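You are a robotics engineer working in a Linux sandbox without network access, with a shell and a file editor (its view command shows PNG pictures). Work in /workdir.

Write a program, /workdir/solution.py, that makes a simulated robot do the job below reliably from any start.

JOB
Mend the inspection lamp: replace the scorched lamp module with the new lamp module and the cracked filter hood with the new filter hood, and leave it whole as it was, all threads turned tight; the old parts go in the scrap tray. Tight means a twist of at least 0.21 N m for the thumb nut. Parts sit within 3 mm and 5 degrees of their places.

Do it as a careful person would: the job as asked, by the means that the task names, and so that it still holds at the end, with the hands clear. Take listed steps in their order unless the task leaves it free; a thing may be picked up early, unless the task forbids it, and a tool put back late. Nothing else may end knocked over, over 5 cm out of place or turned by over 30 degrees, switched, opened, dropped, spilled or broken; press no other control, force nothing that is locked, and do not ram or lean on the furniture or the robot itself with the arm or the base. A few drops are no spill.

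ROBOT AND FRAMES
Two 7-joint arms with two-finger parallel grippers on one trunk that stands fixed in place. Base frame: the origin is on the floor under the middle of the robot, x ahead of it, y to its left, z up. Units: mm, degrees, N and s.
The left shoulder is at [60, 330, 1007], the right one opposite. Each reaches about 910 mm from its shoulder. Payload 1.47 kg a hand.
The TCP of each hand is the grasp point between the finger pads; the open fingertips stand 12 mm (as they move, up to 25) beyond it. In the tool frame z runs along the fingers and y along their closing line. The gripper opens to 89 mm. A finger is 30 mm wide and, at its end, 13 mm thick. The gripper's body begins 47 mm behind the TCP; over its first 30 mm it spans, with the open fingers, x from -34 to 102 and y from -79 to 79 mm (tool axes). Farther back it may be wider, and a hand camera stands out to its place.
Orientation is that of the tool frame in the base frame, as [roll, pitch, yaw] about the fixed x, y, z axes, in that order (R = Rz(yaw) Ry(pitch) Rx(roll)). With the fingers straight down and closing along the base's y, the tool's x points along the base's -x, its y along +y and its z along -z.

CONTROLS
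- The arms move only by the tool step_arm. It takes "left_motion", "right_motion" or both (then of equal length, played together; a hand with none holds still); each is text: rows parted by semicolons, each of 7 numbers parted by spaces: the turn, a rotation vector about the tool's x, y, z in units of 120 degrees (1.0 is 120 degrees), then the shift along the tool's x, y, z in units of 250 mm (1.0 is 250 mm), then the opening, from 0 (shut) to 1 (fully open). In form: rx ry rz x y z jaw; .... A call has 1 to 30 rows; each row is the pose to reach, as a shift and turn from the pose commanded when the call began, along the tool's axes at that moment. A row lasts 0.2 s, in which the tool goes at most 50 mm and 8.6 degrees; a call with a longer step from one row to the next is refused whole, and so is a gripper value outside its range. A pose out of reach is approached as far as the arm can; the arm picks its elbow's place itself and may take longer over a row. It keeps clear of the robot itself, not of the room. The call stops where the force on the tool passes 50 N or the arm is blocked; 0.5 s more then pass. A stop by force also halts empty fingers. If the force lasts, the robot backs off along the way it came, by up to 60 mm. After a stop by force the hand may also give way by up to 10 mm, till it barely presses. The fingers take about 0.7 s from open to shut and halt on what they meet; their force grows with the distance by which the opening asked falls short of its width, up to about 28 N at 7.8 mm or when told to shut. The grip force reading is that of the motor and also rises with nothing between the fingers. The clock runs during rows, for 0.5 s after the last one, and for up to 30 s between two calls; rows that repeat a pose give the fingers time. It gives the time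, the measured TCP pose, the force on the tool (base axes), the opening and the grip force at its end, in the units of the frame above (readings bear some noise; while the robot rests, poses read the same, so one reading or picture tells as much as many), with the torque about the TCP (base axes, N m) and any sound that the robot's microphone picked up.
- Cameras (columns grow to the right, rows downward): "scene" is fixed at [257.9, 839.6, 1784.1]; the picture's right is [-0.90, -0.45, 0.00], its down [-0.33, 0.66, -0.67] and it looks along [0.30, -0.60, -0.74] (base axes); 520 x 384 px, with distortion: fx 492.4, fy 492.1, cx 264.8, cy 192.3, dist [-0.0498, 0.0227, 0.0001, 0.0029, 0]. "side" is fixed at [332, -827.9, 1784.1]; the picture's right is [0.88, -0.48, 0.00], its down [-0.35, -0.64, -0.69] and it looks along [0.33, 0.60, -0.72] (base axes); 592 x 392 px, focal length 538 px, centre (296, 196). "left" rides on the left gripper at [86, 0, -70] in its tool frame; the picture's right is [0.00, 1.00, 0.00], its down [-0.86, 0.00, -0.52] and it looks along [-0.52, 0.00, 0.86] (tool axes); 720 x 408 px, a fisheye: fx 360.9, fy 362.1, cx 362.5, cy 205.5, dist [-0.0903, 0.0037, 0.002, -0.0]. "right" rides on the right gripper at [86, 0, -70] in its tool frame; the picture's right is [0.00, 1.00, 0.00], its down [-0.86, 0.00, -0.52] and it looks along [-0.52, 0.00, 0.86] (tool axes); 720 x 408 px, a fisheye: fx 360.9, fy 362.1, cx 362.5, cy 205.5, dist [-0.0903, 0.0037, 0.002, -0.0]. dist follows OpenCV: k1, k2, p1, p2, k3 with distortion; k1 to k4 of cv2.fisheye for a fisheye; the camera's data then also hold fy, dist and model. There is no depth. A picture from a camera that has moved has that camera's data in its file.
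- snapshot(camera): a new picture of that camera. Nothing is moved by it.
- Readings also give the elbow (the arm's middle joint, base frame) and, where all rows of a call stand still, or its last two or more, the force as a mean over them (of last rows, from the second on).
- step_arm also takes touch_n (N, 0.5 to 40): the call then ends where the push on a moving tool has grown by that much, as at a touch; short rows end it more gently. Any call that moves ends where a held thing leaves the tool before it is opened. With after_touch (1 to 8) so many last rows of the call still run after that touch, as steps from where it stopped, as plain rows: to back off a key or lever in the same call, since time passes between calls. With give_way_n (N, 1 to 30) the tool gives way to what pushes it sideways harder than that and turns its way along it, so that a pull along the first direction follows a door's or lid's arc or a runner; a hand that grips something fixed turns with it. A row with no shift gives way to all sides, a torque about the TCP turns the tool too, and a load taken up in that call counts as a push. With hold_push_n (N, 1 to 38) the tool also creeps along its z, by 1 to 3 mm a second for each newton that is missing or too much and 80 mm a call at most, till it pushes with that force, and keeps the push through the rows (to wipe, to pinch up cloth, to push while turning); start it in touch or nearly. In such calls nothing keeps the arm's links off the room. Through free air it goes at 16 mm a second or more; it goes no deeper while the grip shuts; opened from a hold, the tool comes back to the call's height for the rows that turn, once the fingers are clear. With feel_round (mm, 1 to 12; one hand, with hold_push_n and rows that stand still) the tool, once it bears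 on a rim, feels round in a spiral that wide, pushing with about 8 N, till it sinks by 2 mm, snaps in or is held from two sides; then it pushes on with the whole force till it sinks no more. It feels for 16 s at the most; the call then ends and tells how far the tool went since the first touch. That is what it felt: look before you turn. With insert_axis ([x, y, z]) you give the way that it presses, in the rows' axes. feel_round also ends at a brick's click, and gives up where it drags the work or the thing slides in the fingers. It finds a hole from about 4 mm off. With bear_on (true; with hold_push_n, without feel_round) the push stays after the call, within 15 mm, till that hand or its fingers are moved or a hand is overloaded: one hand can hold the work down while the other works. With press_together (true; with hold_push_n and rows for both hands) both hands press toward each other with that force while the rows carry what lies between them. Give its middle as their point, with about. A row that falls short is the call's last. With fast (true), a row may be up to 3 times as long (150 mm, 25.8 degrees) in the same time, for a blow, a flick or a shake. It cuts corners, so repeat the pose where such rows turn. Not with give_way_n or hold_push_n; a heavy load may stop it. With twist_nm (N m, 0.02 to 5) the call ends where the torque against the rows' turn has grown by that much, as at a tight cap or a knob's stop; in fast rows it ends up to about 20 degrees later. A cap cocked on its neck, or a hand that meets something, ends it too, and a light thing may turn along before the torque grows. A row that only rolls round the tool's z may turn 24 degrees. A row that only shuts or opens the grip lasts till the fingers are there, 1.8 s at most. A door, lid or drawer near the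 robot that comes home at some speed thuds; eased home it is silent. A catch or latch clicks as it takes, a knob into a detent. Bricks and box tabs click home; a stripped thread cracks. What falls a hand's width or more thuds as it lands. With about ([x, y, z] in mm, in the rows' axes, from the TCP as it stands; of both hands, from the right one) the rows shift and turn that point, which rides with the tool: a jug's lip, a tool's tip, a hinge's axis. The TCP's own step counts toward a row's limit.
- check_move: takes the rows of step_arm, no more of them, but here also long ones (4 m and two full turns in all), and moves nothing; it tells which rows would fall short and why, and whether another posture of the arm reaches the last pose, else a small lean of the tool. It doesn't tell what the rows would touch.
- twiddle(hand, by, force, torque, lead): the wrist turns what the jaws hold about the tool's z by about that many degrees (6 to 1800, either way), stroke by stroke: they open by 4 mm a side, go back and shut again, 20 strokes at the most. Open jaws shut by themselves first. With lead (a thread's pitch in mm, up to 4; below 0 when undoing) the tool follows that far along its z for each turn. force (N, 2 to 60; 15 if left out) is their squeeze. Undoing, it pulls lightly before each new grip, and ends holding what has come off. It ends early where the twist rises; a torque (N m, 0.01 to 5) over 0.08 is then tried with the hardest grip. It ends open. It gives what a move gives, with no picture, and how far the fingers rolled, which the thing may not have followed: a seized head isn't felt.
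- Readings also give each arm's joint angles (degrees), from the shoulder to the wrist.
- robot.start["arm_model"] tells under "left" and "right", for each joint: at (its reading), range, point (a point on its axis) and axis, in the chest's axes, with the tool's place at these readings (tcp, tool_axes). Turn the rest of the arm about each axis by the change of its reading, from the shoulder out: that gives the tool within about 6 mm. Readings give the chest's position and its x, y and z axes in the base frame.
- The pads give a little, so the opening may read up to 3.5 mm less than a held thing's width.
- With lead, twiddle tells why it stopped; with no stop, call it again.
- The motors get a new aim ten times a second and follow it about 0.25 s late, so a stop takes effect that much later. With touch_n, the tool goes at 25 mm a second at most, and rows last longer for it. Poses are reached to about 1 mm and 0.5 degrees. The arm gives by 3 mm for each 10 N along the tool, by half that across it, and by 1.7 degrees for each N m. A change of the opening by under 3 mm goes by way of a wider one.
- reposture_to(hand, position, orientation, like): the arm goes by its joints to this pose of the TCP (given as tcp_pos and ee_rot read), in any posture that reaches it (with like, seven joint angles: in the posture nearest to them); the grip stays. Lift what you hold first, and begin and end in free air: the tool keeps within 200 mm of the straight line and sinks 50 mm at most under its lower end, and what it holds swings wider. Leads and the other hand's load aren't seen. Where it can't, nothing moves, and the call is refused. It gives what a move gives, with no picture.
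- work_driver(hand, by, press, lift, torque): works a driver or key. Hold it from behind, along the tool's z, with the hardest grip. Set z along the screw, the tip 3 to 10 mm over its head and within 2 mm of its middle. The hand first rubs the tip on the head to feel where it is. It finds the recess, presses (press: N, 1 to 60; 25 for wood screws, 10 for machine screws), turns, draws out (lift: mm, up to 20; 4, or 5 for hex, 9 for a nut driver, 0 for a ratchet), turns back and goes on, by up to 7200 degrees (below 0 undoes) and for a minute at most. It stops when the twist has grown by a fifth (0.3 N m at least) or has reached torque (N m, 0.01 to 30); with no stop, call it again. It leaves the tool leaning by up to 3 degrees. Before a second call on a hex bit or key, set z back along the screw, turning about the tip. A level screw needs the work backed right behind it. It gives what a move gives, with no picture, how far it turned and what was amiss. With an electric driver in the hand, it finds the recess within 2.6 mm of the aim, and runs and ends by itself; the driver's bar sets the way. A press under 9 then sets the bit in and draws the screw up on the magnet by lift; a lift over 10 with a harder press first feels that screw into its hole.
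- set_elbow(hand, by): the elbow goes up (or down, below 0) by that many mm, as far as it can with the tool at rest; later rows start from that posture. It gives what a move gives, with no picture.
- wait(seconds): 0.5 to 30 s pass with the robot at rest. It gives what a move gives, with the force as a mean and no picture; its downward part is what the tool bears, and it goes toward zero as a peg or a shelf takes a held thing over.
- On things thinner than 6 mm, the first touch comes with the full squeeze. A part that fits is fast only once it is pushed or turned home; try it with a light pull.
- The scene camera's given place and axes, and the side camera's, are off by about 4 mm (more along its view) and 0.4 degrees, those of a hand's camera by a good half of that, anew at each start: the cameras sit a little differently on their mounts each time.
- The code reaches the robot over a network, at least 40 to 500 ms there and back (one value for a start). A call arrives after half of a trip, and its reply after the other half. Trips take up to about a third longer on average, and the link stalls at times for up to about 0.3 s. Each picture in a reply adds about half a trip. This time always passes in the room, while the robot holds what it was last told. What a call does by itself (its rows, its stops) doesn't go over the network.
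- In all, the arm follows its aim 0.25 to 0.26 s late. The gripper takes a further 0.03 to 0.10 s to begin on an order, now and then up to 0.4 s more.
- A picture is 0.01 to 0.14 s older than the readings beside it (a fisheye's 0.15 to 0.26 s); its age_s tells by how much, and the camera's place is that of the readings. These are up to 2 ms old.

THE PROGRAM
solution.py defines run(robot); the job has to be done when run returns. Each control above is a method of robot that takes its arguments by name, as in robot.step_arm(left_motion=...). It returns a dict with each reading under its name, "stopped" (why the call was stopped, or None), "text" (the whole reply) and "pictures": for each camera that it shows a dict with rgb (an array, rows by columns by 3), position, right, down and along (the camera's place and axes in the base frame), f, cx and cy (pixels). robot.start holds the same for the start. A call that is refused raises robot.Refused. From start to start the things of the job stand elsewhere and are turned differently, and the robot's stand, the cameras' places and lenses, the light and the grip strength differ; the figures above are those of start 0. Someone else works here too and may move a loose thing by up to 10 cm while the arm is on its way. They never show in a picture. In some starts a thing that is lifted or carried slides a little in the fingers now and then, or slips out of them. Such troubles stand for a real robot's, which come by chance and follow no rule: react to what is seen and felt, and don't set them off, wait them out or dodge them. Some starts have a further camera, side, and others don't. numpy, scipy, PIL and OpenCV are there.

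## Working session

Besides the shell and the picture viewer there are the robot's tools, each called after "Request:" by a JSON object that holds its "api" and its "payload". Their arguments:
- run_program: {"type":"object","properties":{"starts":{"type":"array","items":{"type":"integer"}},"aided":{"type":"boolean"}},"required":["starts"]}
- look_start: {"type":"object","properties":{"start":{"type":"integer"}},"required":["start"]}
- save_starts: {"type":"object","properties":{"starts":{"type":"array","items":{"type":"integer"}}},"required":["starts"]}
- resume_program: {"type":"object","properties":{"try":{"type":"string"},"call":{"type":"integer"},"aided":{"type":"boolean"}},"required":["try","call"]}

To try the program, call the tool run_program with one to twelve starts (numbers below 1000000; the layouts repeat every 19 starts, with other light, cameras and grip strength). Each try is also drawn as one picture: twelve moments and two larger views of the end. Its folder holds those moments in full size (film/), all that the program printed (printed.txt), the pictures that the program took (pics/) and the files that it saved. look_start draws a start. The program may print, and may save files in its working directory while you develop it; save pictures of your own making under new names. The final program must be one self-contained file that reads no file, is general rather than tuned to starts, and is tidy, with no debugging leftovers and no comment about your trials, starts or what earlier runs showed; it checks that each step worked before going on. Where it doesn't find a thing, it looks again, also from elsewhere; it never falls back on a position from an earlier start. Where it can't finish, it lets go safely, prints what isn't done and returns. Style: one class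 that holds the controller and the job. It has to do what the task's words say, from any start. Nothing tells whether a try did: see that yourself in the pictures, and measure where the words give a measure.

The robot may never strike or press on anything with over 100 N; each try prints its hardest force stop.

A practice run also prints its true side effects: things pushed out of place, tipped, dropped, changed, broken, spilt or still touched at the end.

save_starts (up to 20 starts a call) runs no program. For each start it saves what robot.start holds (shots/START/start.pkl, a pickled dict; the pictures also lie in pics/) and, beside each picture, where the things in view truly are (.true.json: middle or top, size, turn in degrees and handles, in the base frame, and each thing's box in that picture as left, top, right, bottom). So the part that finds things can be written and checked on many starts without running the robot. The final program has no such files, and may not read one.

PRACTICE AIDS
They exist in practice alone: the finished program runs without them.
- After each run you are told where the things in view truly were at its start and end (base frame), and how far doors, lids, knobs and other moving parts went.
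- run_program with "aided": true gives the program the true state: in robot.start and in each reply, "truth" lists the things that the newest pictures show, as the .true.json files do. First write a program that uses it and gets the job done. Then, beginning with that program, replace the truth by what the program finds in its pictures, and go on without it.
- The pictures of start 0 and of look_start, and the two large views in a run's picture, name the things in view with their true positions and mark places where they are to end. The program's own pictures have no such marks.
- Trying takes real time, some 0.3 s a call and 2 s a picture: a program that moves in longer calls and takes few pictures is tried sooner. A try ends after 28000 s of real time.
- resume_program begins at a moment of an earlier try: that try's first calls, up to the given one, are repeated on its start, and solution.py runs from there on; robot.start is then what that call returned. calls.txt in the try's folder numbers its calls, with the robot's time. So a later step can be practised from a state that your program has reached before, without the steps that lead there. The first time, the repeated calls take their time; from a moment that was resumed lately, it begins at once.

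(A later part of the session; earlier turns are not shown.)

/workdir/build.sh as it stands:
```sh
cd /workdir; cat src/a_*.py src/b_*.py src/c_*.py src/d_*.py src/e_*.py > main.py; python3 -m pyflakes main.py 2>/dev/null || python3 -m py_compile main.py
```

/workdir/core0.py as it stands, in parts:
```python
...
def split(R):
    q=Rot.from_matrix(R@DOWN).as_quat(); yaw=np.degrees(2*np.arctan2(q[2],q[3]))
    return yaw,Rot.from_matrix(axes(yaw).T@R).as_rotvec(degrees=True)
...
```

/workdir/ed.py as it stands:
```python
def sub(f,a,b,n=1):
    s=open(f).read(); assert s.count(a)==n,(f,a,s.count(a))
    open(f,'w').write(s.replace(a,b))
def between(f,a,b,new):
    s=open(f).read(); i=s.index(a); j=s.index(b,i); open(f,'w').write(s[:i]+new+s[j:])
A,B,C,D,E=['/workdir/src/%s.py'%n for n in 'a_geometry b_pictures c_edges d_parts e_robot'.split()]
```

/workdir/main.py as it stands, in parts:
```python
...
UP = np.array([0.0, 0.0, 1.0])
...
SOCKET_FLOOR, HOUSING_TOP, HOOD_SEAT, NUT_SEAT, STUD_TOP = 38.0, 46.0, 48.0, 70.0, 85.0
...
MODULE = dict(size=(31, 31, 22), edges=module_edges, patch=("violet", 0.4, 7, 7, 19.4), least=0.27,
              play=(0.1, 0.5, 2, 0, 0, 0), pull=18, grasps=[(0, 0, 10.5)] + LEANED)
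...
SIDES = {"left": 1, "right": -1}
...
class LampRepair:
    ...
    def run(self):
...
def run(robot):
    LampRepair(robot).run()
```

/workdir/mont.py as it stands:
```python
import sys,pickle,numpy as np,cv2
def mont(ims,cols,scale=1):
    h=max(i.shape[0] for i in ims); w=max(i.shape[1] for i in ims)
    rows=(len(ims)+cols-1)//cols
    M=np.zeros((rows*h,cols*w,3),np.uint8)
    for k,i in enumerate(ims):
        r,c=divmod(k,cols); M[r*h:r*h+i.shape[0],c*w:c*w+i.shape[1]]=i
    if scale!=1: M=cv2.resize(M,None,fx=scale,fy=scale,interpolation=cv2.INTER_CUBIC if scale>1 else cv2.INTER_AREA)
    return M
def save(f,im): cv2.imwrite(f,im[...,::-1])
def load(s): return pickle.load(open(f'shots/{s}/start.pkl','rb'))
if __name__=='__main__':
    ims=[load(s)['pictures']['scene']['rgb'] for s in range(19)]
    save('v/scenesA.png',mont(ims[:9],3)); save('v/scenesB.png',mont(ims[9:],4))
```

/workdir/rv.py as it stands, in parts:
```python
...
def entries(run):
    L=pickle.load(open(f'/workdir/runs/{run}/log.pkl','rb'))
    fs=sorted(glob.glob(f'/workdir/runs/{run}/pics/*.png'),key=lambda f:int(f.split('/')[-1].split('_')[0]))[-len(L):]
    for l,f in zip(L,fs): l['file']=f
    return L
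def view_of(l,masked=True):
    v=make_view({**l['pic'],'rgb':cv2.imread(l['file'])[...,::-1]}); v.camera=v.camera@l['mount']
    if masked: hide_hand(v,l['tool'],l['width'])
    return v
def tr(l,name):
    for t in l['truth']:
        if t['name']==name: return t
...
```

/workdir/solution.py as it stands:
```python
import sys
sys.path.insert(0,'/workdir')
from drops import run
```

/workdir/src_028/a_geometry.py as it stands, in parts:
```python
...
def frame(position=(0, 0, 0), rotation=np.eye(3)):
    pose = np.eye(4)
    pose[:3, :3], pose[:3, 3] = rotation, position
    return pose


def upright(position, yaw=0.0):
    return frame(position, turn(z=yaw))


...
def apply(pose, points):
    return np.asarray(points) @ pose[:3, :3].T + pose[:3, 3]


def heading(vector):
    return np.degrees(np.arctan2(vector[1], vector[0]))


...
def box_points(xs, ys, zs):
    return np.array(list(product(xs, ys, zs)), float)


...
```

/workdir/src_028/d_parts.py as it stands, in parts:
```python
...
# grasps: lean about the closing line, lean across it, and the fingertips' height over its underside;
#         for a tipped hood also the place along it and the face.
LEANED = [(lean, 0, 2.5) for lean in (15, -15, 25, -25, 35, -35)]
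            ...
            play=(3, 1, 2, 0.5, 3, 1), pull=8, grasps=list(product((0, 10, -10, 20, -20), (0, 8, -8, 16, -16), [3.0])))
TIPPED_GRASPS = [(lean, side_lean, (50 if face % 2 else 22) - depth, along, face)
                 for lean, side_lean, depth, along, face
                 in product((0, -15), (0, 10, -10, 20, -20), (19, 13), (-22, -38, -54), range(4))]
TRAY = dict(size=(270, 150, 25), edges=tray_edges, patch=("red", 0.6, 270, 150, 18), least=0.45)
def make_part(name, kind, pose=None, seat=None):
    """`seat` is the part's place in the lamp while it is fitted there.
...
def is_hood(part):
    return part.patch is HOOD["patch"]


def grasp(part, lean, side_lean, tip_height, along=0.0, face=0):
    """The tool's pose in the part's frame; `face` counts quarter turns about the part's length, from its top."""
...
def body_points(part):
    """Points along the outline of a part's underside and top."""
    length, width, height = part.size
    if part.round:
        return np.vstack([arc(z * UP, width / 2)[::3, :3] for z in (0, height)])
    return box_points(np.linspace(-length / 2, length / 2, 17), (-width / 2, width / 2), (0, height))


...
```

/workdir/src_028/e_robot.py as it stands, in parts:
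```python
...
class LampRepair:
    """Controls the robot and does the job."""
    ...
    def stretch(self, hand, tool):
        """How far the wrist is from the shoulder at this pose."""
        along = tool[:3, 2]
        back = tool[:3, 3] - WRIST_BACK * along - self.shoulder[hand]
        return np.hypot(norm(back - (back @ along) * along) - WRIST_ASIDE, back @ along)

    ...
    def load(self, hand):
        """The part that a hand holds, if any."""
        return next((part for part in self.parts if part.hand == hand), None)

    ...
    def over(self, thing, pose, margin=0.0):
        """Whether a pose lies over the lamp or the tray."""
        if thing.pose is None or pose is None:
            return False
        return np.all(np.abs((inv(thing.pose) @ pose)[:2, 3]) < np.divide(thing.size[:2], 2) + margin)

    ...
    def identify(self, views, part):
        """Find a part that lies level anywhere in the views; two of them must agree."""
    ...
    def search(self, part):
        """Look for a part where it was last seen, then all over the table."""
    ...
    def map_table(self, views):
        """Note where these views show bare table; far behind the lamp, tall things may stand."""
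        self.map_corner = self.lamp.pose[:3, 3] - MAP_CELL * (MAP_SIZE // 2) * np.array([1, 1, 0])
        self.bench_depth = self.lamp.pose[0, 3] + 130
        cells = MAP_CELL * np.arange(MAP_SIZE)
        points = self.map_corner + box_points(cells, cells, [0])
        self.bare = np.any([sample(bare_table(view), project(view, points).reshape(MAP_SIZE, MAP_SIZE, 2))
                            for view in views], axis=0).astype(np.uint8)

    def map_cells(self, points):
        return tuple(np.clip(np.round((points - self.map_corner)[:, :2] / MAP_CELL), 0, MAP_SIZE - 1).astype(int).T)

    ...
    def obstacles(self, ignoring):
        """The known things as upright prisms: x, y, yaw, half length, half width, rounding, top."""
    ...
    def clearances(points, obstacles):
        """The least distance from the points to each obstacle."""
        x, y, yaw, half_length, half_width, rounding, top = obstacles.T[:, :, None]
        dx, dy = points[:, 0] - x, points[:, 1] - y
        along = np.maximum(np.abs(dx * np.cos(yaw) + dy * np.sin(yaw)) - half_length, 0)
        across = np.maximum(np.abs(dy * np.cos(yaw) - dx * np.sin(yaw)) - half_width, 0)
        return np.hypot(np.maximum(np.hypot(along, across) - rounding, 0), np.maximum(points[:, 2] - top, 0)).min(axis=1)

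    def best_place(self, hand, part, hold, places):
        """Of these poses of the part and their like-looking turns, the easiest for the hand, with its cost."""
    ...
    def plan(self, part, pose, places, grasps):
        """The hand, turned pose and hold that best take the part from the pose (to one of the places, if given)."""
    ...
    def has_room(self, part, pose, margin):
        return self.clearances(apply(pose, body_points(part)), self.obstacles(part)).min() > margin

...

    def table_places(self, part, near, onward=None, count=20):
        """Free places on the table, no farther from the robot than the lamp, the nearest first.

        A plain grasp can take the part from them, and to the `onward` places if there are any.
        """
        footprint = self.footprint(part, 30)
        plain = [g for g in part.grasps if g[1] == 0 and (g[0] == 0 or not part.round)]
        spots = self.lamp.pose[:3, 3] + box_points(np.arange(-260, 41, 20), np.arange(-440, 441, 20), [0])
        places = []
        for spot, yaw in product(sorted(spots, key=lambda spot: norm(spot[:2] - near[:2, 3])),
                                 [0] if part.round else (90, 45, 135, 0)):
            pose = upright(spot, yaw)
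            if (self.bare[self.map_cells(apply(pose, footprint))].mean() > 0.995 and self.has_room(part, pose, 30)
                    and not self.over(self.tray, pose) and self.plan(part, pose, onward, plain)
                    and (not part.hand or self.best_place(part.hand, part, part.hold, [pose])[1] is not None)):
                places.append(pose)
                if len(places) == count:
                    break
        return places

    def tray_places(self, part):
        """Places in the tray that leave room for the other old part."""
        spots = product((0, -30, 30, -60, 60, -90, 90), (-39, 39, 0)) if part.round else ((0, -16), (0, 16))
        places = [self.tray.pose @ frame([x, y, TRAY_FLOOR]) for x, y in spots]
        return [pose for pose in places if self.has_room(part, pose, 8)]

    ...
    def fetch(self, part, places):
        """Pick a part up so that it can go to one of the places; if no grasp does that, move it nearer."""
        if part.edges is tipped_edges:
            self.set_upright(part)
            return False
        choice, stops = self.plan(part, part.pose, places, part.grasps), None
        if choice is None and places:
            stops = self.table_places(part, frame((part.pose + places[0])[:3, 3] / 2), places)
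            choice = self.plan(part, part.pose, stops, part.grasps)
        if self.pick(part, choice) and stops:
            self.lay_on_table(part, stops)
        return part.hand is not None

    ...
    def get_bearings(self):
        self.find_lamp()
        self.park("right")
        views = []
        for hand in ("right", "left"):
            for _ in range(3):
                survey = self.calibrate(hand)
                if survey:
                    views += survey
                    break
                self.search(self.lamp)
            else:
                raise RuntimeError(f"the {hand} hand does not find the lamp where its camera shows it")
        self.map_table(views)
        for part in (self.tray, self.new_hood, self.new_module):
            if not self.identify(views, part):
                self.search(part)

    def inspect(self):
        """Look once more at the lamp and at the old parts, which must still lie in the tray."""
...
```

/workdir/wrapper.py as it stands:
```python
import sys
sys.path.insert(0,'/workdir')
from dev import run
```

```bash
cd /workdir && cat > off.py <<'E'
# offline state of a dev run at a log entry, with tray and table map
from rv import *
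import time,sys
class R:
    def __init__(s,n): s.start=pickle.load(open('/workdir/shots/%d/start.pkl'%(n%19),'rb'))
def state(run,k,L=None):
    L=L or entries(run); l=L[k]
    s=LampRepair(R(int(run.split('start')[1]))); s.lamp.pose=l['lamp']
    while len(s.parts)<len(l['parts']): s.parts.append(make_part("sound module",MODULE))
    for p,(n,pose,hand,hold,seat) in zip(s.parts,l['parts']): p.pose,p.hand,p.hold,p.seat=pose,hand,hold,seat
    t=[tr(x,'scrap tray') for x in L[:k+1] if tr(x,'scrap tray')][-1]
    s.tray.pose=upright([*t['centre'][:2],s.table],t['yaw'])
    cal=[x for x in L if x['tag']=='calibrate']; V=[]
    for h in SIDES:
        for x in [x for x in cal if x['hand']==h][-6:-4]:
            m=[y['mount'] for y in L if y['hand']==h][-1]; V.append(view_of({**x,'mount':m}))
    s.map_table(V)
    return s
E
python3 - <<'E'
from off import *
L=entries('024_start7')
for k,l in enumerate(L): 
    if l['tag'].startswith('fetch'): print(k,l['n'],l['tag'],end=' | ')
print([t for t in L[0]['truth']])
E
```

```text
24 195 fetch/close_on | 25 198 fetch/close_on | 26 201 fetch/close_on | 27 207 fetch/lift/sits_well | 34 231 fetch/close_on | 35 234 fetch/close_on | 36 237 fetch/close_on | 37 243 fetch/lift/sits_well | 43 265 fetch/close_on | 44 268 fetch/close_on | 45 271 fetch/close_on | 46 277 fetch/lift/sits_well | 47 280 fetch/lay_on_table/sits_well | 48 282 fetch/lay_on_table | 49 285 fetch/lay_on_table/lower/sits_well | 50 291 fetch/lay_on_table/release | 51 295 fetch/close_on | 52 298 fetch/close_on | 53 301 fetch/close_on | 54 307 fetch/lift/sits_well | 60 331 fetch/close_on | 61 334 fetch/close_on | 62 337 fetch/close_on | 63 343 fetch/lift/sits_well | 69 364 fetch/close_on | 70 367 fetch/close_on | 71 370 fetch/close_on | 72 376 fetch/lift/sits_well | 78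 456 fetch/close_on | 79 459 fetch/close_on | 80 462 fetch/close_on | 81 468 fetch/lift/sits_well | [{'name': 'filter hood', 'centre': [784.0, 84.0, 751.0], 'size': [226.0, 50.0, 22.0], 'yaw': 91.0, 'tilt': 0, 'foot_top_z': [740.0, 762.0]}, {'name': 'lamp module', 'centre': [599.0, 135.0, 751.0], 'size': [31.0, 31.0, 22.0], 'yaw': -178.0, 'tilt': 0, 'foot_top_z': [740.0, 762.0]}, {'name': 'thumb nut', 'centre': [680.0, 13.0, 819.0], 'size': [28.0, 28.0, 18.0], 'yaw': -90.0, 'tilt': 0, 'foot_top_z': [810.0, 828.0]}, {'name': 'thumb nut', 'centre': [680.0, -183.0, 819.0], 'size': [28.0, 28.0, 18.0], 'yaw': -90.0, 'tilt': 0, 'foot_top_z': [810.0, 828.0]}, {'name': 'cracked filter hood', 'centre': [680.0, -85.0, 799.0], 'size': [226.0, 50.0, 22.0], 'yaw': -90.0, 'tilt': 0, 'foot_top_z': [788.0, 810.0]}, {'name': 'tray', 'top': [700.0, -346.0, 744.0], 'size': [144.0, 264.0], 'yaw': -102.0}, {'name': 'scrap tray', 'centre': [700.0, -346.0, 752.0], 'size': [150.0, 270.0, 25.0], 'yaw': -102.0, 'tilt': 0, 'foot_top_z': [740.0, 765.0]}, {'name': 'lamp housing', 'centre': [680.0, -85.0, 782.0], 'size': [230.0, 80.0, 85.0], 'yaw': -90.0, 'tilt': 0, 'foot_top_z': [740.0, 825.0]}, {'name': 'blue last forepart', 'centre': [646.0, 395.0, 751.0], 'size': [114.0, 53.0, 22.0], 'yaw': -180.0, 'tilt': 0, 'foot_top_z': [740.0, 762.0]}, {'name': 'green last forepart', 'centre': [652.0, 570.0, 751.0], 'size': [103.0, 47.0, 22.0], 'yaw': -180.0, 'tilt': 0, 'foot_top_z': [740.0, 762.0]}]
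```

```bash
cd /workdir && python3 - <<'E'
from off import *
L=entries('024_start7')
s=state('024_start7',60,L); h=s.new_hood
print(h.pose[:3,3],s.shoulder)
places=[s.lamp.pose@frame(HOOD_SEAT*UP)]
t=time.process_time(); r=s.plan(h,h.pose,places,h.grasps); print(r and (r[0],r[2]),time.process_time()-t)
for g in h.grasps:
    for hand in SIDES:
        hold=grasp(h,*g); a=s.best_place(hand,h,hold,[h.pose])[0]; b=s.best_place(hand,h,hold,places)[0]
        if np.isfinite(a): print(g,hand,a,b, min(s.stretch(hand,h.pose@upright((0,0,0),y)@hold) for y in (0,180)), min(s.stretch(hand,places[0]@upright((0,0,0),y)@hold) for y in (0,180)))
t=time.process_time(); st=s.table_places(h,frame((h.pose+places[0])[:3,3]/2),places); print([(p[:2,3],round(heading(p[:,0]))) for p in st],time.process_time()-t)
r=s.plan(h,h.pose,st,h.grasps); print(r and (r[0],r[2]))
cv2.imwrite('v/t.png',cv2.resize(s.bare[::-1,::-1]*255,None,fx=2,fy=2,interpolation=0))
E
```

```text
[784.6  83.6 739.6] {'left': array([  59.9,  329.9, 1007. ]), 'right': array([  60.1, -330.1, 1007. ])}
('left', array([[-0.9, -0. , -0.3,  5.7],
       [ 0. ,  1. , -0.1,  2.3],
       [ 0.3, -0.1, -0.9, 33.3],
       [ 0. ,  0. ,  0. ,  1. ]])) 0.051185601999999886
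(0, 16, 3.0) left 7.397006137940773 19.07416093063258 624.1319437362092 613.5617813847539
(0, -16, 3.0) left 13.397006137940773 25.07416093063258 624.1319437362092 613.5617813847539
(10, 16, 3.0) left 5.967321951523251 18.373371410885166 610.6327554459757 589.3191915551898
(-10, -16, 3.0) left 11.96732195152325 24.373371410885166 610.6327554459757 589.3191915551898
(20, 8, 3.0) left 9.107749244177818 15.189404517934271 631.195880244058 595.8715866573132
(20, 16, 3.0) left 5.023291012881342 18.943478415596516 600.8259399025928 568.774983180325
(-20, -8, 3.0) left 15.107749244177816 25.312821945677833 631.195880244058 595.8715866573133
(-20, -16, 3.0) left 11.02329101288134 25.991574107831816 600.8259399025928 568.774983180325
[(array([680.1, 195.6]), 90), (array([680.1, 215.6]), 90), (array([720.1, 275.6]), 0), (array([700.1, 275.6]), 0), (array([680.1, 275.6]), 0), (array([660.1, 275.6]), 0), (array([720.1, 295.6]), 0), (array([700.1, 295.6]), 0), (array([680.1, 295.6]), 0), (array([660.1, 295.6]), 0)] 0.5562890680000001
('left', array([[-1. ,  0. ,  0. ,  0. ],
       [ 0. ,  1. , -0.3,  4.6],
       [ 0. , -0.3, -1. , 32.9],
       [ 0. ,  0. ,  0. ,  1. ]]))
```

View /workdir/v/t.png

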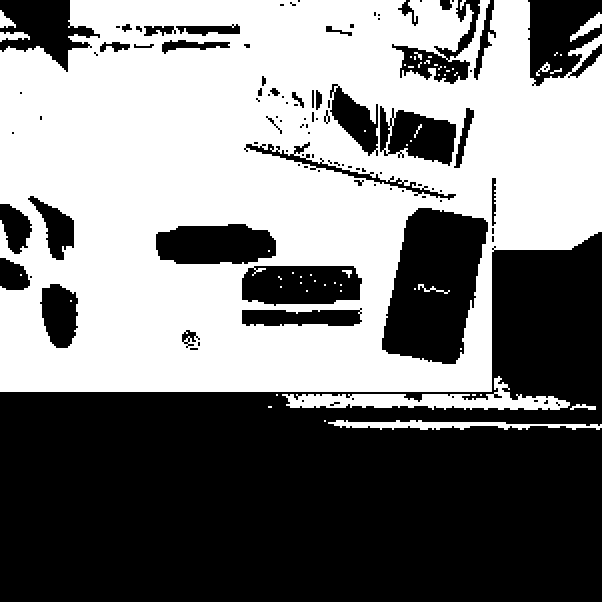

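```bash
cd /workdir && for s in 14 16 0 10 5; do echo "== $s"; cat runs/028_start$s/printed.txt | cut -c1-150 | uniq -c | head -14; done; grep -n "DROP\|set_upright\|hand_over\|lay_on_table\|table_places\|plan \|EXC" runs/028_start14/trace.txt | cut -c1-190 | tail -42
```

```text
== 14
      1 the thumb nut has slipped out of the left hand
      1 the thumb nut does not come free
      1 drop 0 [ 115. -148.   30.] (56.0, 171) 
      1    ok 122 s
      1 drop 1 [-103.  -49.   37.] (-171.0, 19) 
      1    ok 68 s
      1 drop 2 [-35. 102.  62.] (-164.0, 30) 
      1    ok 71 s
      1 drop 3 [ 67. 243.  12.] (-48.0, 0) 
      1    ok 13 s
      1 drop 4 [156. -32.  12.] (-70.0, 180) 
      1 FAILED RuntimeError('the new hood could not be brought to its place')
== 16
      1 drop 0 [88. 63. 42.] (11.0, 23) 
      1 drop 0 [87. 55. 42.] (-169.0, 24) 
      1 drop 0 [94. 39. 38.] (2.0, 20) 
      1 drop 0 [102. 112.  46.] (-158.0, 159) 
      1 drop 0 [76. 55. 42.] (0.0, 24) 
      1 drop 0 [75. 65. 43.] (11.0, 24) 
      1 FAILED RuntimeError('the new hood could not be brought to its place')
== 0
      1 drop 0 [-166.  -80.   26.] (-39.0, 90) 
      1 drop 0 [-307.   23. -728.] (-6.0, 180) 
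      1 FAILED RuntimeError('the new hood is nowhere to be seen')
== 10
      1 drop 0 [ 79. -97.  37.] (29.0, 39) 
      1 drop 0 [  74. -133.   34.] (14.0, 141) 
      1    ok 83 s
      1 drop 1 [70. 10. 43.] (-171.0, 25) 
      1    ok 54 s
      1 drop 2 [ 73. -63.  32.] (-119.0, 71) 
      1    ok 89 s
      1 drop 3 [163.  52.  11.] (-83.0, 180) 
      1 drop 3 [136. 139.  11.] (-51.0, 180) 
      1 drop 3 [155. 130.  11.] (-58.0, 0) 
      1    ok 22 s
      1 drop 4 [-145. -112.   20.] (-12.0, 159) 
      1    ok 86 s
      1 drop 5 [-90.  98.  20.] (-94.0, 156) 
== 5
      1 drop 0 [137.   3.  12.] (-92.0, 0) 
      1    ok 10 s
      1 drop 1 [87. 47. 12.] (-83.0, 0) 
      1    ok 10 s
     12 no hand can take the new hood from where it seems to be
      1 FAILED RuntimeError('the new hood could not be brought to its place')
597:1012.7 >lay_on_table new hood
598:1012.7 <lay_on_table None new hood at [590.8 -12.1 969.8] err [-194.2  -46.1  104.8] tilt 180/90 dyaw 69.1 hold [-17.3   0.   29. ] 
599:1012.7 >table_places new hood
600:1012.7 <table_places  new hood at [590.8 -12.1 969.8] err [-194.2  -46.1  104.8] tilt 180/90 dyaw 69.1 hold [-17.3   0.   29. ] 
601:1012.7 >lay_on_table new hood
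602:1012.7 <lay_on_table None new hood at [590.8 -12.1 969.8] err [-194.2  -46.1  104.8] tilt 180/90 dyaw 69.1 hold [-17.3   0.   29. ] 
603:1012.7 >table_places new hood
604:1012.7 <table_places  new hood at [590.8 -12.1 969.8] err [-194.2  -46.1  104.8] tilt 180/90 dyaw 69.1 hold [-17.3   0.   29. ] 
605:1012.7 >lay_on_table new hood
606:1012.7 <lay_on_table None new hood at [590.8 -12.1 969.8] err [-194.2  -46.1  104.8] tilt 180/90 dyaw 69.1 hold [-17.3   0.   29. ] 
607:1012.7 >table_places new hood
608:1012.7 <table_places  new hood at [590.8 -12.1 969.8] err [-194.2  -46.1  104.8] tilt 180/90 dyaw 69.1 hold [-17.3   0.   29. ] 
609:1012.7 >lay_on_table new hood
610:1012.7 <lay_on_table None new hood at [590.8 -12.1 969.8] err [-194.2  -46.1  104.8] tilt 180/90 dyaw 69.1 hold [-17.3   0.   29. ] 
611:1012.7 >table_places new hood
612:1012.7 <table_places  new hood at [590.8 -12.1 969.8] err [-194.2  -46.1  104.8] tilt 180/90 dyaw 69.1 hold [-17.3   0.   29. ] 
613:1012.7 >lay_on_table new hood
614:1012.7 <lay_on_table None new hood at [590.8 -12.1 969.8] err [-194.2  -46.1  104.8] tilt 180/90 dyaw 69.1 hold [-17.3   0.   29. ] 
615:1012.7 >table_places new hood
616:1012.7 <table_places  new hood at [590.8 -12.1 969.8] err [-194.2  -46.1  104.8] tilt 180/90 dyaw 69.1 hold [-17.3   0.   29. ] 
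617:1012.7 >lay_on_table new hood
618:1012.7 <lay_on_table None new hood at [590.8 -12.1 969.8] err [-194.2  -46.1  104.8] tilt 180/90 dyaw 69.1 hold [-17.3   0.   29. ] 
619:1012.7 >table_places new hood
620:1012.7 <table_places  new hood at [590.8 -12.1 969.8] err [-194.2  -46.1  104.8] tilt 180/90 dyaw 69.1 hold [-17.3   0.   29. ] 
621:1012.7 >lay_on_table new hood
622:1012.7 <lay_on_table None new hood at [590.8 -12.1 969.8] err [-194.2  -46.1  104.8] tilt 180/90 dyaw 69.1 hold [-17.3   0.   29. ] 
623:1012.7 >table_places new hood
624:1012.7 <table_places  new hood at [590.8 -12.1 969.8] err [-194.2  -46.1  104.8] tilt 180/90 dyaw 69.1 hold [-17.3   0.   29. ] 
625:1012.7 >lay_on_table new hood
626:1012.7 <lay_on_table None new hood at [590.8 -12.1 969.8] err [-194.2  -46.1  104.8] tilt 180/90 dyaw 69.1 hold [-17.3   0.   29. ] 
627:1012.7 >table_places new hood
628:1012.7 <table_places  new hood at [590.8 -12.1 969.8] err [-194.2  -46.1  104.8] tilt 180/90 dyaw 69.1 hold [-17.3   0.   29. ] 
629:1012.7 >lay_on_table new hood
630:1012.7 <lay_on_table None new hood at [590.8 -12.1 969.8] err [-194.2  -46.1  104.8] tilt 180/90 dyaw 69.1 hold [-17.3   0.   29. ] 
631:1012.7 >table_places new hood
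632:1012.7 <table_places  new hood at [590.8 -12.1 969.8] err [-194.2  -46.1  104.8] tilt 180/90 dyaw 69.1 hold [-17.3   0.   29. ] 
633:1012.7 >lay_on_table new hood
634:1012.7 <lay_on_table None new hood at [590.8 -12.1 969.8] err [-194.2  -46.1  104.8] tilt 180/90 dyaw 69.1 hold [-17.3   0.   29. ] 
635:1012.7 >table_places new hood
636:1012.7 <table_places  new hood at [590.8 -12.1 969.8] err [-194.2  -46.1  104.8] tilt 180/90 dyaw 69.1 hold [-17.3   0.   29. ] 
637:1012.7 >lay_on_table new hood
638:1012.7 <lay_on_table None new hood at [590.8 -12.1 969.8] err [-194.2  -46.1  104.8] tilt 180/90 dyaw 69.1 hold [-17.3   0.   29. ] 
```

```bash
cd /workdir && sed -n 560,598p runs/028_start14/trace.txt | cut -c1-170; python3 - <<'E'
from off import *
for run in ('028_start14','028_start16','028_start0'):
    L=entries(run)
    k=max(k for k,l in enumerate(L) if 'set_upright' in l['tag'])
    print(run,L[k]['tag'],[ (n,p[:3,3]) for n,p,*_ in L[k]['parts'] if p is not None])
    s=state(run,k,L)
    im=cv2.cvtColor(s.bare*255,cv2.COLOR_GRAY2BGR)
    for p in s.parts:
        if p.pose is not None:
            for c in zip(*s.map_cells(apply(p.pose,body_points(p)))): im[c]=(0,0,255)
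    cv2.imwrite('v/m_%s.png'%run,im[::-1,::-1][60:240])
cv2.imwrite('v/t.png',cv2.resize(np.hstack([cv2.imread('v/m_%s.png'%r) for r in ('028_start14','028_start16','028_start0')]),None,fx=1.5,fy=1.5,interpolation=0))
E
```

```text
 952.9 >fetch new hood
 952.9 >set_upright new hood
 952.9  plan ('left', -70, array([-58.3,  -0. , -12.9]), array([15.,  0.])) 0.2s
 952.9 >close_on new hood
 962.0    . 514 l n=30  z=923.3 w=64.1 F=[-0.4  0.  -0.3] Mz=-0.02   q=[ -1  66  60  38 -40  93  88]
 964.2    . 515 l n=7  z=888.5 w=64.1 F=[-0.3 -1.   0.7] Mz=0.00   q=[ -6  67  56  45 -40  73 138]
 965.5 <track True new hood at [785.9  33.1 750.1] err [-0.1 -0.9 -0.9] tilt 180/179 dyaw 0.3 654] [0.86 657] [0.88 168] [0.17 31] [0.56 103]
 970.7    . 518 l n=9 {'touch_n': 5} z=802.8 w=64.1 F=[-0.1 -0.4 -0.6] Mz=0.00   q=[ -7  72  52  50 -40  63 138]
 972.0 <track True new hood at [786.1  33.3 750.3] err [ 0.1 -0.7 -0.7] tilt 180/179 dyaw 0.4 657] [0.88 168] [0.17 31] [0.56 103] [0.71 136]
 975.6    . 521 l n=11 {'touch_n': 5} z=773.3 w=64.1 F=[ 0.1 -1.  -0.7] Mz=0.01   q=[ -4  76  51  46 -40  62 138]
 976.9 <track True new hood at [785.8  33.8 750.2] err [-0.2 -0.2 -0.8] tilt 180/180 dyaw 0.4 168] [0.17 31] [0.56 103] [0.71 136] [0.68 129]
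 978.6    . 524 l n=1  z=774.6 w=64.1 F=[-0.8 -0.5  0. ] Mz=-0.01   q=[ -4  76  50  46 -40  63 138]
 980.3    . 525 l n=1  z=774.8 w=49.9 F=[-0.2  0.3 -0.5] Mz=-0.03   q=[ -4  76  50  46 -40  63 138]
 980.3 <close_on True new hood at [785.8  33.8 750.2] err [-0.2 -0.2 -0.8] tilt 180/180 dyaw 0.4 
 980.3 >lift new hood
 983.1    . 526 l n=10 {'touch_n': 8} z=797.4 w=49.9 F=[-0.5 -0.1 -0.6] Mz=0.05   q=[ -5  75  54  46 -43  66 139]
 984.9    . 527 l n=5  z=888.4 w=49.9 F=[-0.4  0.2 -1. ] Mz=-0.05   q=[ -1  70  53  37 -38  76 137]
 986.3 <sits_well True new hood at [785.2  34.1 863.5] err [ 0.2  0.1 -1.5] tilt 180/179 dyaw -0.3 hold [-52.    0.5  28.5] 121] [0.63 121] [0.62 120] [0.36 69] [0.22 43]
 986.3 <lift True new hood at [785.2  34.1 863.5] err [ 0.2  0.1 -1.5] tilt 180/179 dyaw -0.3 hold [-52.    0.5  28.5] 
 986.3 >hand_over new hood
 988.7    . 530 l n=5  z=969.3 w=49.9 F=[-0.6  0.8 -0.8] Mz=-0.02   q=[  0  63  53  34 -35  84 137]
 995.6    . 531 l n=30  z=971.4 w=49.9 F=[ 0.   0.6 -0.2] Mz=0.01   q=[ -22    8   55  130 -152   32   60]
 998.2    . 532 l n=7  z=970.0 w=49.9 F=[-0.1  0.2 -0.8] Mz=-0.01   q=[ -49   93   84  107 -172  -17  -14]
1003.5    . 533 r n=22  z=969.2 w=88.9 F=[-0.8 -0.9 -0.1] Mz=0.00   q=[-54  63  70 107  44  52 -32]
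1007.1    . 534 r n=14 {'touch_n': 5} z=970.1 w=88.9 F=[-0.2  0.2  1.3] Mz=-0.02   q=[-45  65  72 106  48  44 -34]
1009.1    . 535 r n=1  z=969.8 w=49.8 F=[-0.3  0.6 -0.9] Mz=-0.01   q=[-45  65  72 106  48  44 -34]
1010.5    . 536 l n=1  z=969.4 w=88.7 F=[0.4 0.  0.1] Mz=-0.02   q=[ -49   93   84  107 -171  -17  -15]
1012.7    . 537 l n=7  z=970.2 w=88.7 F=[ 0.4 -0.6  0.4] Mz=0.03   q=[ -63   85   76  116 -150  -26  -35]
1012.7 <hand_over None new hood at [590.8 -12.1 969.8] err [-194.2  -46.1  104.8] tilt 180/90 dyaw 69.1 hold [-17.3   0.   29. ] 
1012.7 >table_places new hood
1012.7 <table_places  new hood at [590.8 -12.1 969.8] err [-194.2  -46.1  104.8] tilt 180/90 dyaw 69.1 hold [-17.3   0.   29. ] 
1012.7 >lay_on_table new hood
1012.7 <lay_on_table None new hood at [590.8 -12.1 969.8] err [-194.2  -46.1  104.8] tilt 180/90 dyaw 69.1 hold [-17.3   0.   29. ] 
1012.7 <set_upright None new hood at [590.8 -12.1 969.8] err [-194.2  -46.1  104.8] tilt 180/90 dyaw 69.1 hold [-17.3   0.   29. ] 
1012.7 <fetch False new hood at [590.8 -12.1 969.8] err [-194.2  -46.1  104.8] tilt 180/90 dyaw 69.1 hold [-17.3   0.   29. ] 
1012.7 >table_places new hood
1012.7 <table_places  new hood at [590.8 -12.1 969.8] err [-194.2  -46.1  104.8] tilt 180/90 dyaw 69.1 hold [-17.3   0.   29. ] 
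1012.7 >lay_on_table new hood
1012.7 <lay_on_table None new hood at [590.8 -12.1 969.8] err [-194.2  -46.1  104.8] tilt 180/90 dyaw 69.1 hold [-17.3   0.   29. ] 
028_start14 fetch/set_upright/lift/sits_well [('thumb nut', array([530.5, -15. , 739.5])), ('thumb nut', array([529.3, 165.3, 739.5])), ('cracked hood', array([ 628. , -165.1,  744. ])), ('new hood', array([785.9,  33.8, 761.2])), ('scorched module', array([630.1,  65.5, 777.5])), ('new module', array([513.6,  84.9, 739.5])), ('sound module', array([630.3,  13.5, 777.5])), ('sound module', array([629.8, 117.5, 777.5]))]
028_start16 fetch/set_upright/lift/sits_well [('thumb nut', array([ 409.2, -213.1,  739.5])), ('thumb nut', array([429. , -33.4, 739.5])), ('cracked hood', array([ 537.2, -359. ,  743.6])), ('new hood', array([599.6, -68.3, 771.1])), ('scorched module', array([ 528.9, -133.4,  777.5])), ('new module', array([611.1, -20.8, 739.5])), ('sound module', array([ 529. , -185.4,  777.5])), ('sound module', array([528.8, -81.4, 777.5]))]
028_start0 fetch/set_upright/lift/sits_well [('thumb nut', array([580.8, -84.1, 739.5])), ('thumb nut', array([580.2, 114.1, 739.5])), ('cracked hood', array([ 675.3, -268.3,  743.5])), ('new hood', array([507.4, -73.2, 763.7])), ('scorched module', array([680. ,  14.6, 777.5])), ('new module', array([757.1, 114.6, 739.5])), ('sound module', array([680.2, -37.4, 777.5])), ('sound module', array([679.8,  66.6, 777.5]))]
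```

View /workdir/v/t.png

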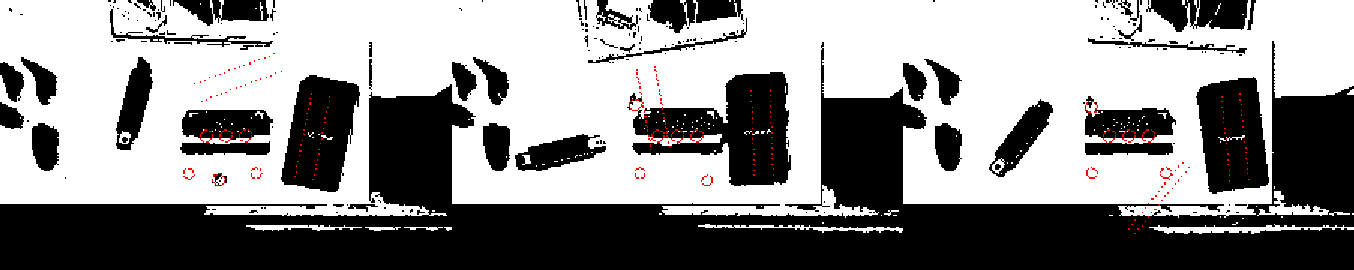

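```bash
cd /workdir && python3 - <<'E'
from ed import *
between(E,'    def table_places','    def tray_places','''    def table_places(self, part, near, onward=None, count=20):
        """Free places on the table, the nearest first; behind the lamp only if there are no others.

        A plain grasp can take the part from them, and to the `onward` places if there are any.
        """
        footprint, places = self.footprint(part, 28), []
        plain = [g for g in part.grasps if g[1] == 0 and (g[0] == 0 or not part.round)]
        for rows in (np.arange(-260, 41, 20), np.arange(60, 141, 20)):
            spots = self.lamp.pose[:3, 3] + box_points(rows, np.arange(-440, 441, 20), [0])
            for spot, yaw in product(sorted(spots, key=lambda spot: norm(spot[:2] - near[:2, 3])),
                                     [0] if part.round else range(-90, 90, 15)):
                pose = upright(spot, yaw)
                if (self.bare[self.map_cells(apply(pose, footprint))].mean() > 0.995 and self.has_room(part, pose, 28)
                        and not self.over(self.tray, pose) and self.plan(part, pose, onward, plain)
                        and (not part.hand or self.best_place(part.hand, part, part.hold, [pose])[1] is not None)):
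                    places.append(pose)
                    if len(places) == count:
                        return places
            if places:
                break
        return places

''')
sub(E,'''                            for view in views], axis=0).astype(np.uint8)
''','''                            for view in views], axis=0).astype(np.uint8)
        for part in (self.new_hood, self.new_module):
            self.bare[self.map_cells(apply(part.pose, self.footprint(part, 20)))] = 1
''')
sub(E,'''"""Note where these views show bare table; far behind the lamp, tall things may stand."""''','''"""Note where the table is bare but for the new parts; far behind the lamp, tall things may stand."""''')
sub(E,'''        self.map_table(views)
        for part in (self.tray, self.new_hood, self.new_module):
            if not self.identify(views, part):
                self.search(part)
''','''        for part in (self.tray, self.new_hood, self.new_module):
            if not self.identify(views, part):
                self.search(part)
        self.map_table(views)
''')
E
bash build.sh
cat > off.py <<'E'
# offline state of a dev run at a log entry, with tray and table map
from rv import *
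import time,sys
class R:
    def __init__(s,n): s.start=pickle.load(open('/workdir/shots/%d/start.pkl'%(n%19),'rb'))
def state(run,k,L=None):
    L=L or entries(run); l=L[k]
    s=LampRepair(R(int(run.split('start')[1]))); s.lamp.pose=l['lamp']
    while len(s.parts)<len(l['parts']): s.parts.append(make_part("sound module",MODULE))
    first=next(x for x in L if x['tag'].startswith('take_nut_off'))
    for p,(n,pose,hand,hold,seat) in zip(s.parts,first['parts']): p.pose=pose
    t=[tr(x,'scrap tray') for x in L[:k+1] if tr(x,'scrap tray')][-1]
    s.tray.pose=upright([*t['centre'][:2],s.table],t['yaw'])
    cal=[x for x in L if x['tag']=='calibrate']; V=[]
    for h in SIDES:
        for x in [x for x in cal if x['hand']==h][-6:-4]:
            m=[y['mount'] for y in L if y['hand']==h][-1]; V.append(view_of({**x,'mount':m}))
    s.map_table(V)
    for p,(n,pose,hand,hold,seat) in zip(s.parts,l['parts']): p.pose,p.hand,p.hold,p.seat=pose,hand,hold,seat
    return s
def latest(n):
    for d in sorted(glob.glob('/workdir/runs/0*_start%d'%n))[::-1]:
        if 'mended' in open(d+'/printed.txt').read(): return d.split('/')[-1]
E
cat > t_places.py <<'E'
from off import *
from multiprocessing import Pool
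def one(n):
    run=latest(n); L=entries(run)
    k=next(k for k,l in enumerate(L) if l['parts'][3][2]); s=state(run,k,L); h=s.new_hood
    seat=[s.lamp.pose@frame(HOOD_SEAT*UP)]; out=[run]
    for hand in SIDES:
        for hold in (upright((36,0,0),180)@grasp(h,0,0,5.),grasp(h,-15,10,3,-54),grasp(h,0,-20,3,-22)):
            h.hand,h.hold=hand,hold; t=time.process_time()
            P=s.table_places(h,s.lamp.pose); out.append('%d%s(%.1fs)'%(len(P),'*' if s.best_place(hand,h,hold,seat)[1] is not None else '',time.process_time()-t))
    h.hand=None; rng=np.random.default_rng(0); bad=[];N=0; tm=0
    while N<60:
        p=upright(s.lamp.pose[:3,3]+[rng.uniform(-150,160),rng.uniform(-150,300),0],rng.uniform(0,180) if rng.random()<.5 else 90+rng.uniform(-20,20))
        inner=apply(p,s.footprint(h,0)); 
        if s.clearances(inner,s.obstacles(h)).min()<0.5 or s.over(s.tray,p): continue
        N+=1; h.pose=p; t=time.process_time()
        if s.plan(h,p,seat,h.grasps): continue
        near=frame((p+seat[0])[:3,3]/2); st=s.table_places(h,near,seat) or s.table_places(h,near)
        ok=s.plan(h,p,st,h.grasps); tm=max(tm,time.process_time()-t)
        if ok: continue
        res=[bool(s.plan(h,p,st,[(l,sl,3.,a) for l,sl,a in product((0,-15,15,-30),(0,10,-10,20,-20),al)])) for al in ((-25,-54),)]
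        bad.append(((p[:2,3]-s.lamp.pose[:2,3]).round().tolist(),round(heading(p[:,0])),len(st),res))
    return ' '.join(out)+' tmax %.1f bad %d still %d '%(tm,len(bad),sum(not b[3][0] for b in bad))+str([b[:3] for b in bad if not b[3][0]][:4])
if __name__=='__main__':
    with Pool(4) as p:
        for r in p.imap(one,range(19)): print(r,flush=True)
E
nproc; timeout 560 python3 t_places.py
```

```text
2
024_start0 20*(0.6s) 20*(0.6s) 20*(0.6s) 0*(5.2s) 20*(1.6s) 1*(2.3s) tmax 0.8 bad 10 still 5 [([85.0, 74.0], 101, 20), ([143.0, -93.0], 72, 20), ([98.0, -5.0], 79, 20), ([112.0, 41.0], 109, 20)]
024_start1 20*(0.6s) 20*(0.6s) 20*(0.6s) 20*(0.6s) 20*(0.6s) 20*(0.6s) tmax 0.6 bad 2 still 0 []
```

```bash
cd /workdir && export OMP_NUM_THREADS=1 OPENBLAS_NUM_THREADS=1; sed -i 's/^if __name__.*/if __name__=="__main__":\n    for n in map(int,sys.argv[1:]): t=time.time(); print(one(n),"%.0fs"%(time.time()-t),flush=True)\nif 0:/' t_places.py; (timeout 500 python3 t_places.py 2 3 4 5 6 7 8 9 > /tmp/a.txt 2>&1 &) ; timeout 500 python3 t_places.py 10 11 12 13 14 15 16 17 18 > /tmp/b.txt 2>&1; cat /tmp/a.txt /tmp/b.txt
```

```text
Traceback (most recent call last):
  File "/workdir/t_places.py", line 25, in <module>
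    for n in map(int,sys.argv[1:]): t=time.time(); print(one(n),"%.0fs"%(time.time()-t),flush=True)
                                                         ~~~^^^
  File "/workdir/t_places.py", line 5, in one
    k=next(k for k,l in enumerate(L) if l['parts'][3][2]); s=state(run,k,L); h=s.new_hood
                                                             ~~~~~^^^^^^^^^
  File "/workdir/off.py", line 10, in state
    first=next(x for x in L if x['tag'].startswith('take_nut_off'))
StopIteration
024_start10 20*(0.5s) 20*(0.5s) 20*(0.6s) 16*(2.1s) 20*(0.6s) 20*(0.6s) tmax 0.7 bad 3 still 0 [] 9s
024_start11 20*(0.5s) 20*(0.5s) 20*(0.5s) 20*(0.5s) 20*(0.5s) 20*(0.6s) tmax 0.6 bad 2 still 0 [] 6s
Traceback (most recent call last):
  File "/workdir/t_places.py", line 25, in <module>
    for n in map(int,sys.argv[1:]): t=time.time(); print(one(n),"%.0fs"%(time.time()-t),flush=True)
                                                         ~~~^^^
  File "/workdir/t_places.py", line 5, in one
    k=next(k for k,l in enumerate(L) if l['parts'][3][2]); s=state(run,k,L); h=s.new_hood
                                                             ~~~~~^^^^^^^^^
  File "/workdir/off.py", line 10, in state
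    first=next(x for x in L if x['tag'].startswith('take_nut_off'))
StopIteration
```

```bash
cd /workdir && export OMP_NUM_THREADS=1 OPENBLAS_NUM_THREADS=1; sed -i "s/first=next(x for x in L if x\['tag'\].startswith('take_nut_off'))/first=next(x for x in L if x['parts'][3][1] is not None and x['parts'][5][1] is not None)/" off.py; python3 - <<'E'
from off import *
print([latest(n) for n in range(19)])
E
(timeout 500 python3 t_places.py 2 3 4 5 6 7 8 9 > /tmp/a.txt 2>&1 &) ; timeout 500 python3 t_places.py 12 13 14 15 16 17 18 > /tmp/b.txt 2>&1; sleep 30; cat /tmp/a.txt /tmp/b.txt
```

```text
['024_start0', '024_start1', '023_start2', '023_start3', '023_start4', '024_start5', '023_start6', '024_start7', '024_start8', '023_start9', '024_start10', '024_start11', '023_start12', '023_start13', '023_start14', None, '024_start16', '024_start17', '024_start18']
023_start2 20*(0.5s) 20*(0.6s) 20*(0.5s) 20*(0.5s) 20*(0.5s) 20*(0.5s) tmax 0.7 bad 3 still 1 [([84.0, 46.0], 87, 20)] 8s
023_start3 20*(0.5s) 20*(0.5s) 20*(0.5s) 20*(0.6s) 20*(0.6s) 20*(0.6s) tmax 0.6 bad 3 still 1 [([72.0, 68.0], 101, 20)] 7s
023_start4 20*(0.5s) 20*(0.5s) 20*(0.5s) 0*(4.5s) 20*(1.0s) 11*(2.3s) tmax 0.6 bad 3 still 1 [([85.0, 74.0], 101, 20)] 13s
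024_start5 20*(0.5s) 20*(0.5s) 20*(0.5s) 0*(4.5s) 20*(1.0s) 11*(2.1s) tmax 0.5 bad 3 still 1 [([84.0, 46.0], 87, 20)] 13s
023_start6 20*(0.5s) 20*(0.5s) 20*(0.5s) 20*(0.6s) 20*(0.6s) 20*(0.6s) tmax 0.9 bad 5 still 1 [([72.0, 68.0], 101, 20)] 9s
023_start12 20*(0.5s) 20*(0.5s) 20*(0.5s) 12*(2.1s) 20*(0.6s) 20*(0.6s) tmax 0.5 bad 4 still 2 [([85.0, 74.0], 101, 20), ([84.0, 46.0], 87, 20)] 9s
023_start13 20*(0.5s) 20*(0.5s) 20*(0.5s) 20*(0.5s) 20*(0.5s) 20*(0.6s) tmax 0.6 bad 3 still 1 [([84.0, 46.0], 87, 20)] 7s
023_start14 20*(0.5s) 20*(0.5s) 20*(0.5s) 0*(4.2s) 14*(2.2s) 1*(2.1s) tmax 0.8 bad 5 still 2 [([127.0, -128.0], 115, 20), ([72.0, 68.0], 101, 20)] 15s
Traceback (most recent call last):
  File "/workdir/t_places.py", line 25, in <module>
    for n in map(int,sys.argv[1:]): t=time.time(); print(one(n),"%.0fs"%(time.time()-t),flush=True)
                                                         ~~~^^^
  File "/workdir/t_places.py", line 4, in one
    run=latest(n); L=entries(run)
                     ~~~~~~~^^^^^
  File "/workdir/rv.py", line 7, in entries
    L=pickle.load(open(f'/workdir/runs/{run}/log.pkl','rb'))
                  ~~~~^^^^^^^^^^^^^^^^^^^^^^^^^^^^^^^^^^^^^
FileNotFoundError: [Errno 2] No such file or directory: '/workdir/runs/None/log.pkl'
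```

```bash
cd /workdir && python3 - <<'E'
from ed import *
sub(E,'''            stops = self.table_places(part, frame((part.pose + places[0])[:3, 3] / 2), places)
            choice = self.plan(part, part.pose, stops, part.grasps)
''','''            halfway = frame((part.pose + places[0])[:3, 3] / 2)
            stops = self.table_places(part, halfway, places) or self.table_places(part, halfway)
            choice = self.plan(part, part.pose, stops, part.grasps)
            if choice is None and is_hood(part):
                choice = self.plan(part, part.pose, stops, END_GRASPS)
''')
sub(E,'TIPPED_GRASPS','END_GRASPS')
sub(D,'''TIPPED_GRASPS = [(lean, side_lean, (50 if face % 2 else 22) - depth, along, face)
                 for lean, side_lean, depth, along, face
                 in product((0, -15), (0, 10, -10, 20, -20), (19, 13), (-22, -38, -54), range(4))]''','''END_GRASPS = [(lean, side_lean, (50 if face % 2 else 22) - depth, along, face)
              for lean, side_lean, depth, along, face
              in product((0, -15, 15), (0, 10, -10, 20, -20), (19, 13), (-22, -38, -54), range(4))]''')
sub(D,"#         for a tipped hood also the place along it and the face.","#         for a hood that is tipped or hemmed in, also the place along it and the face.")
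E
bash build.sh; cp wrapper.py solution.py
```

```text
(no output)
```

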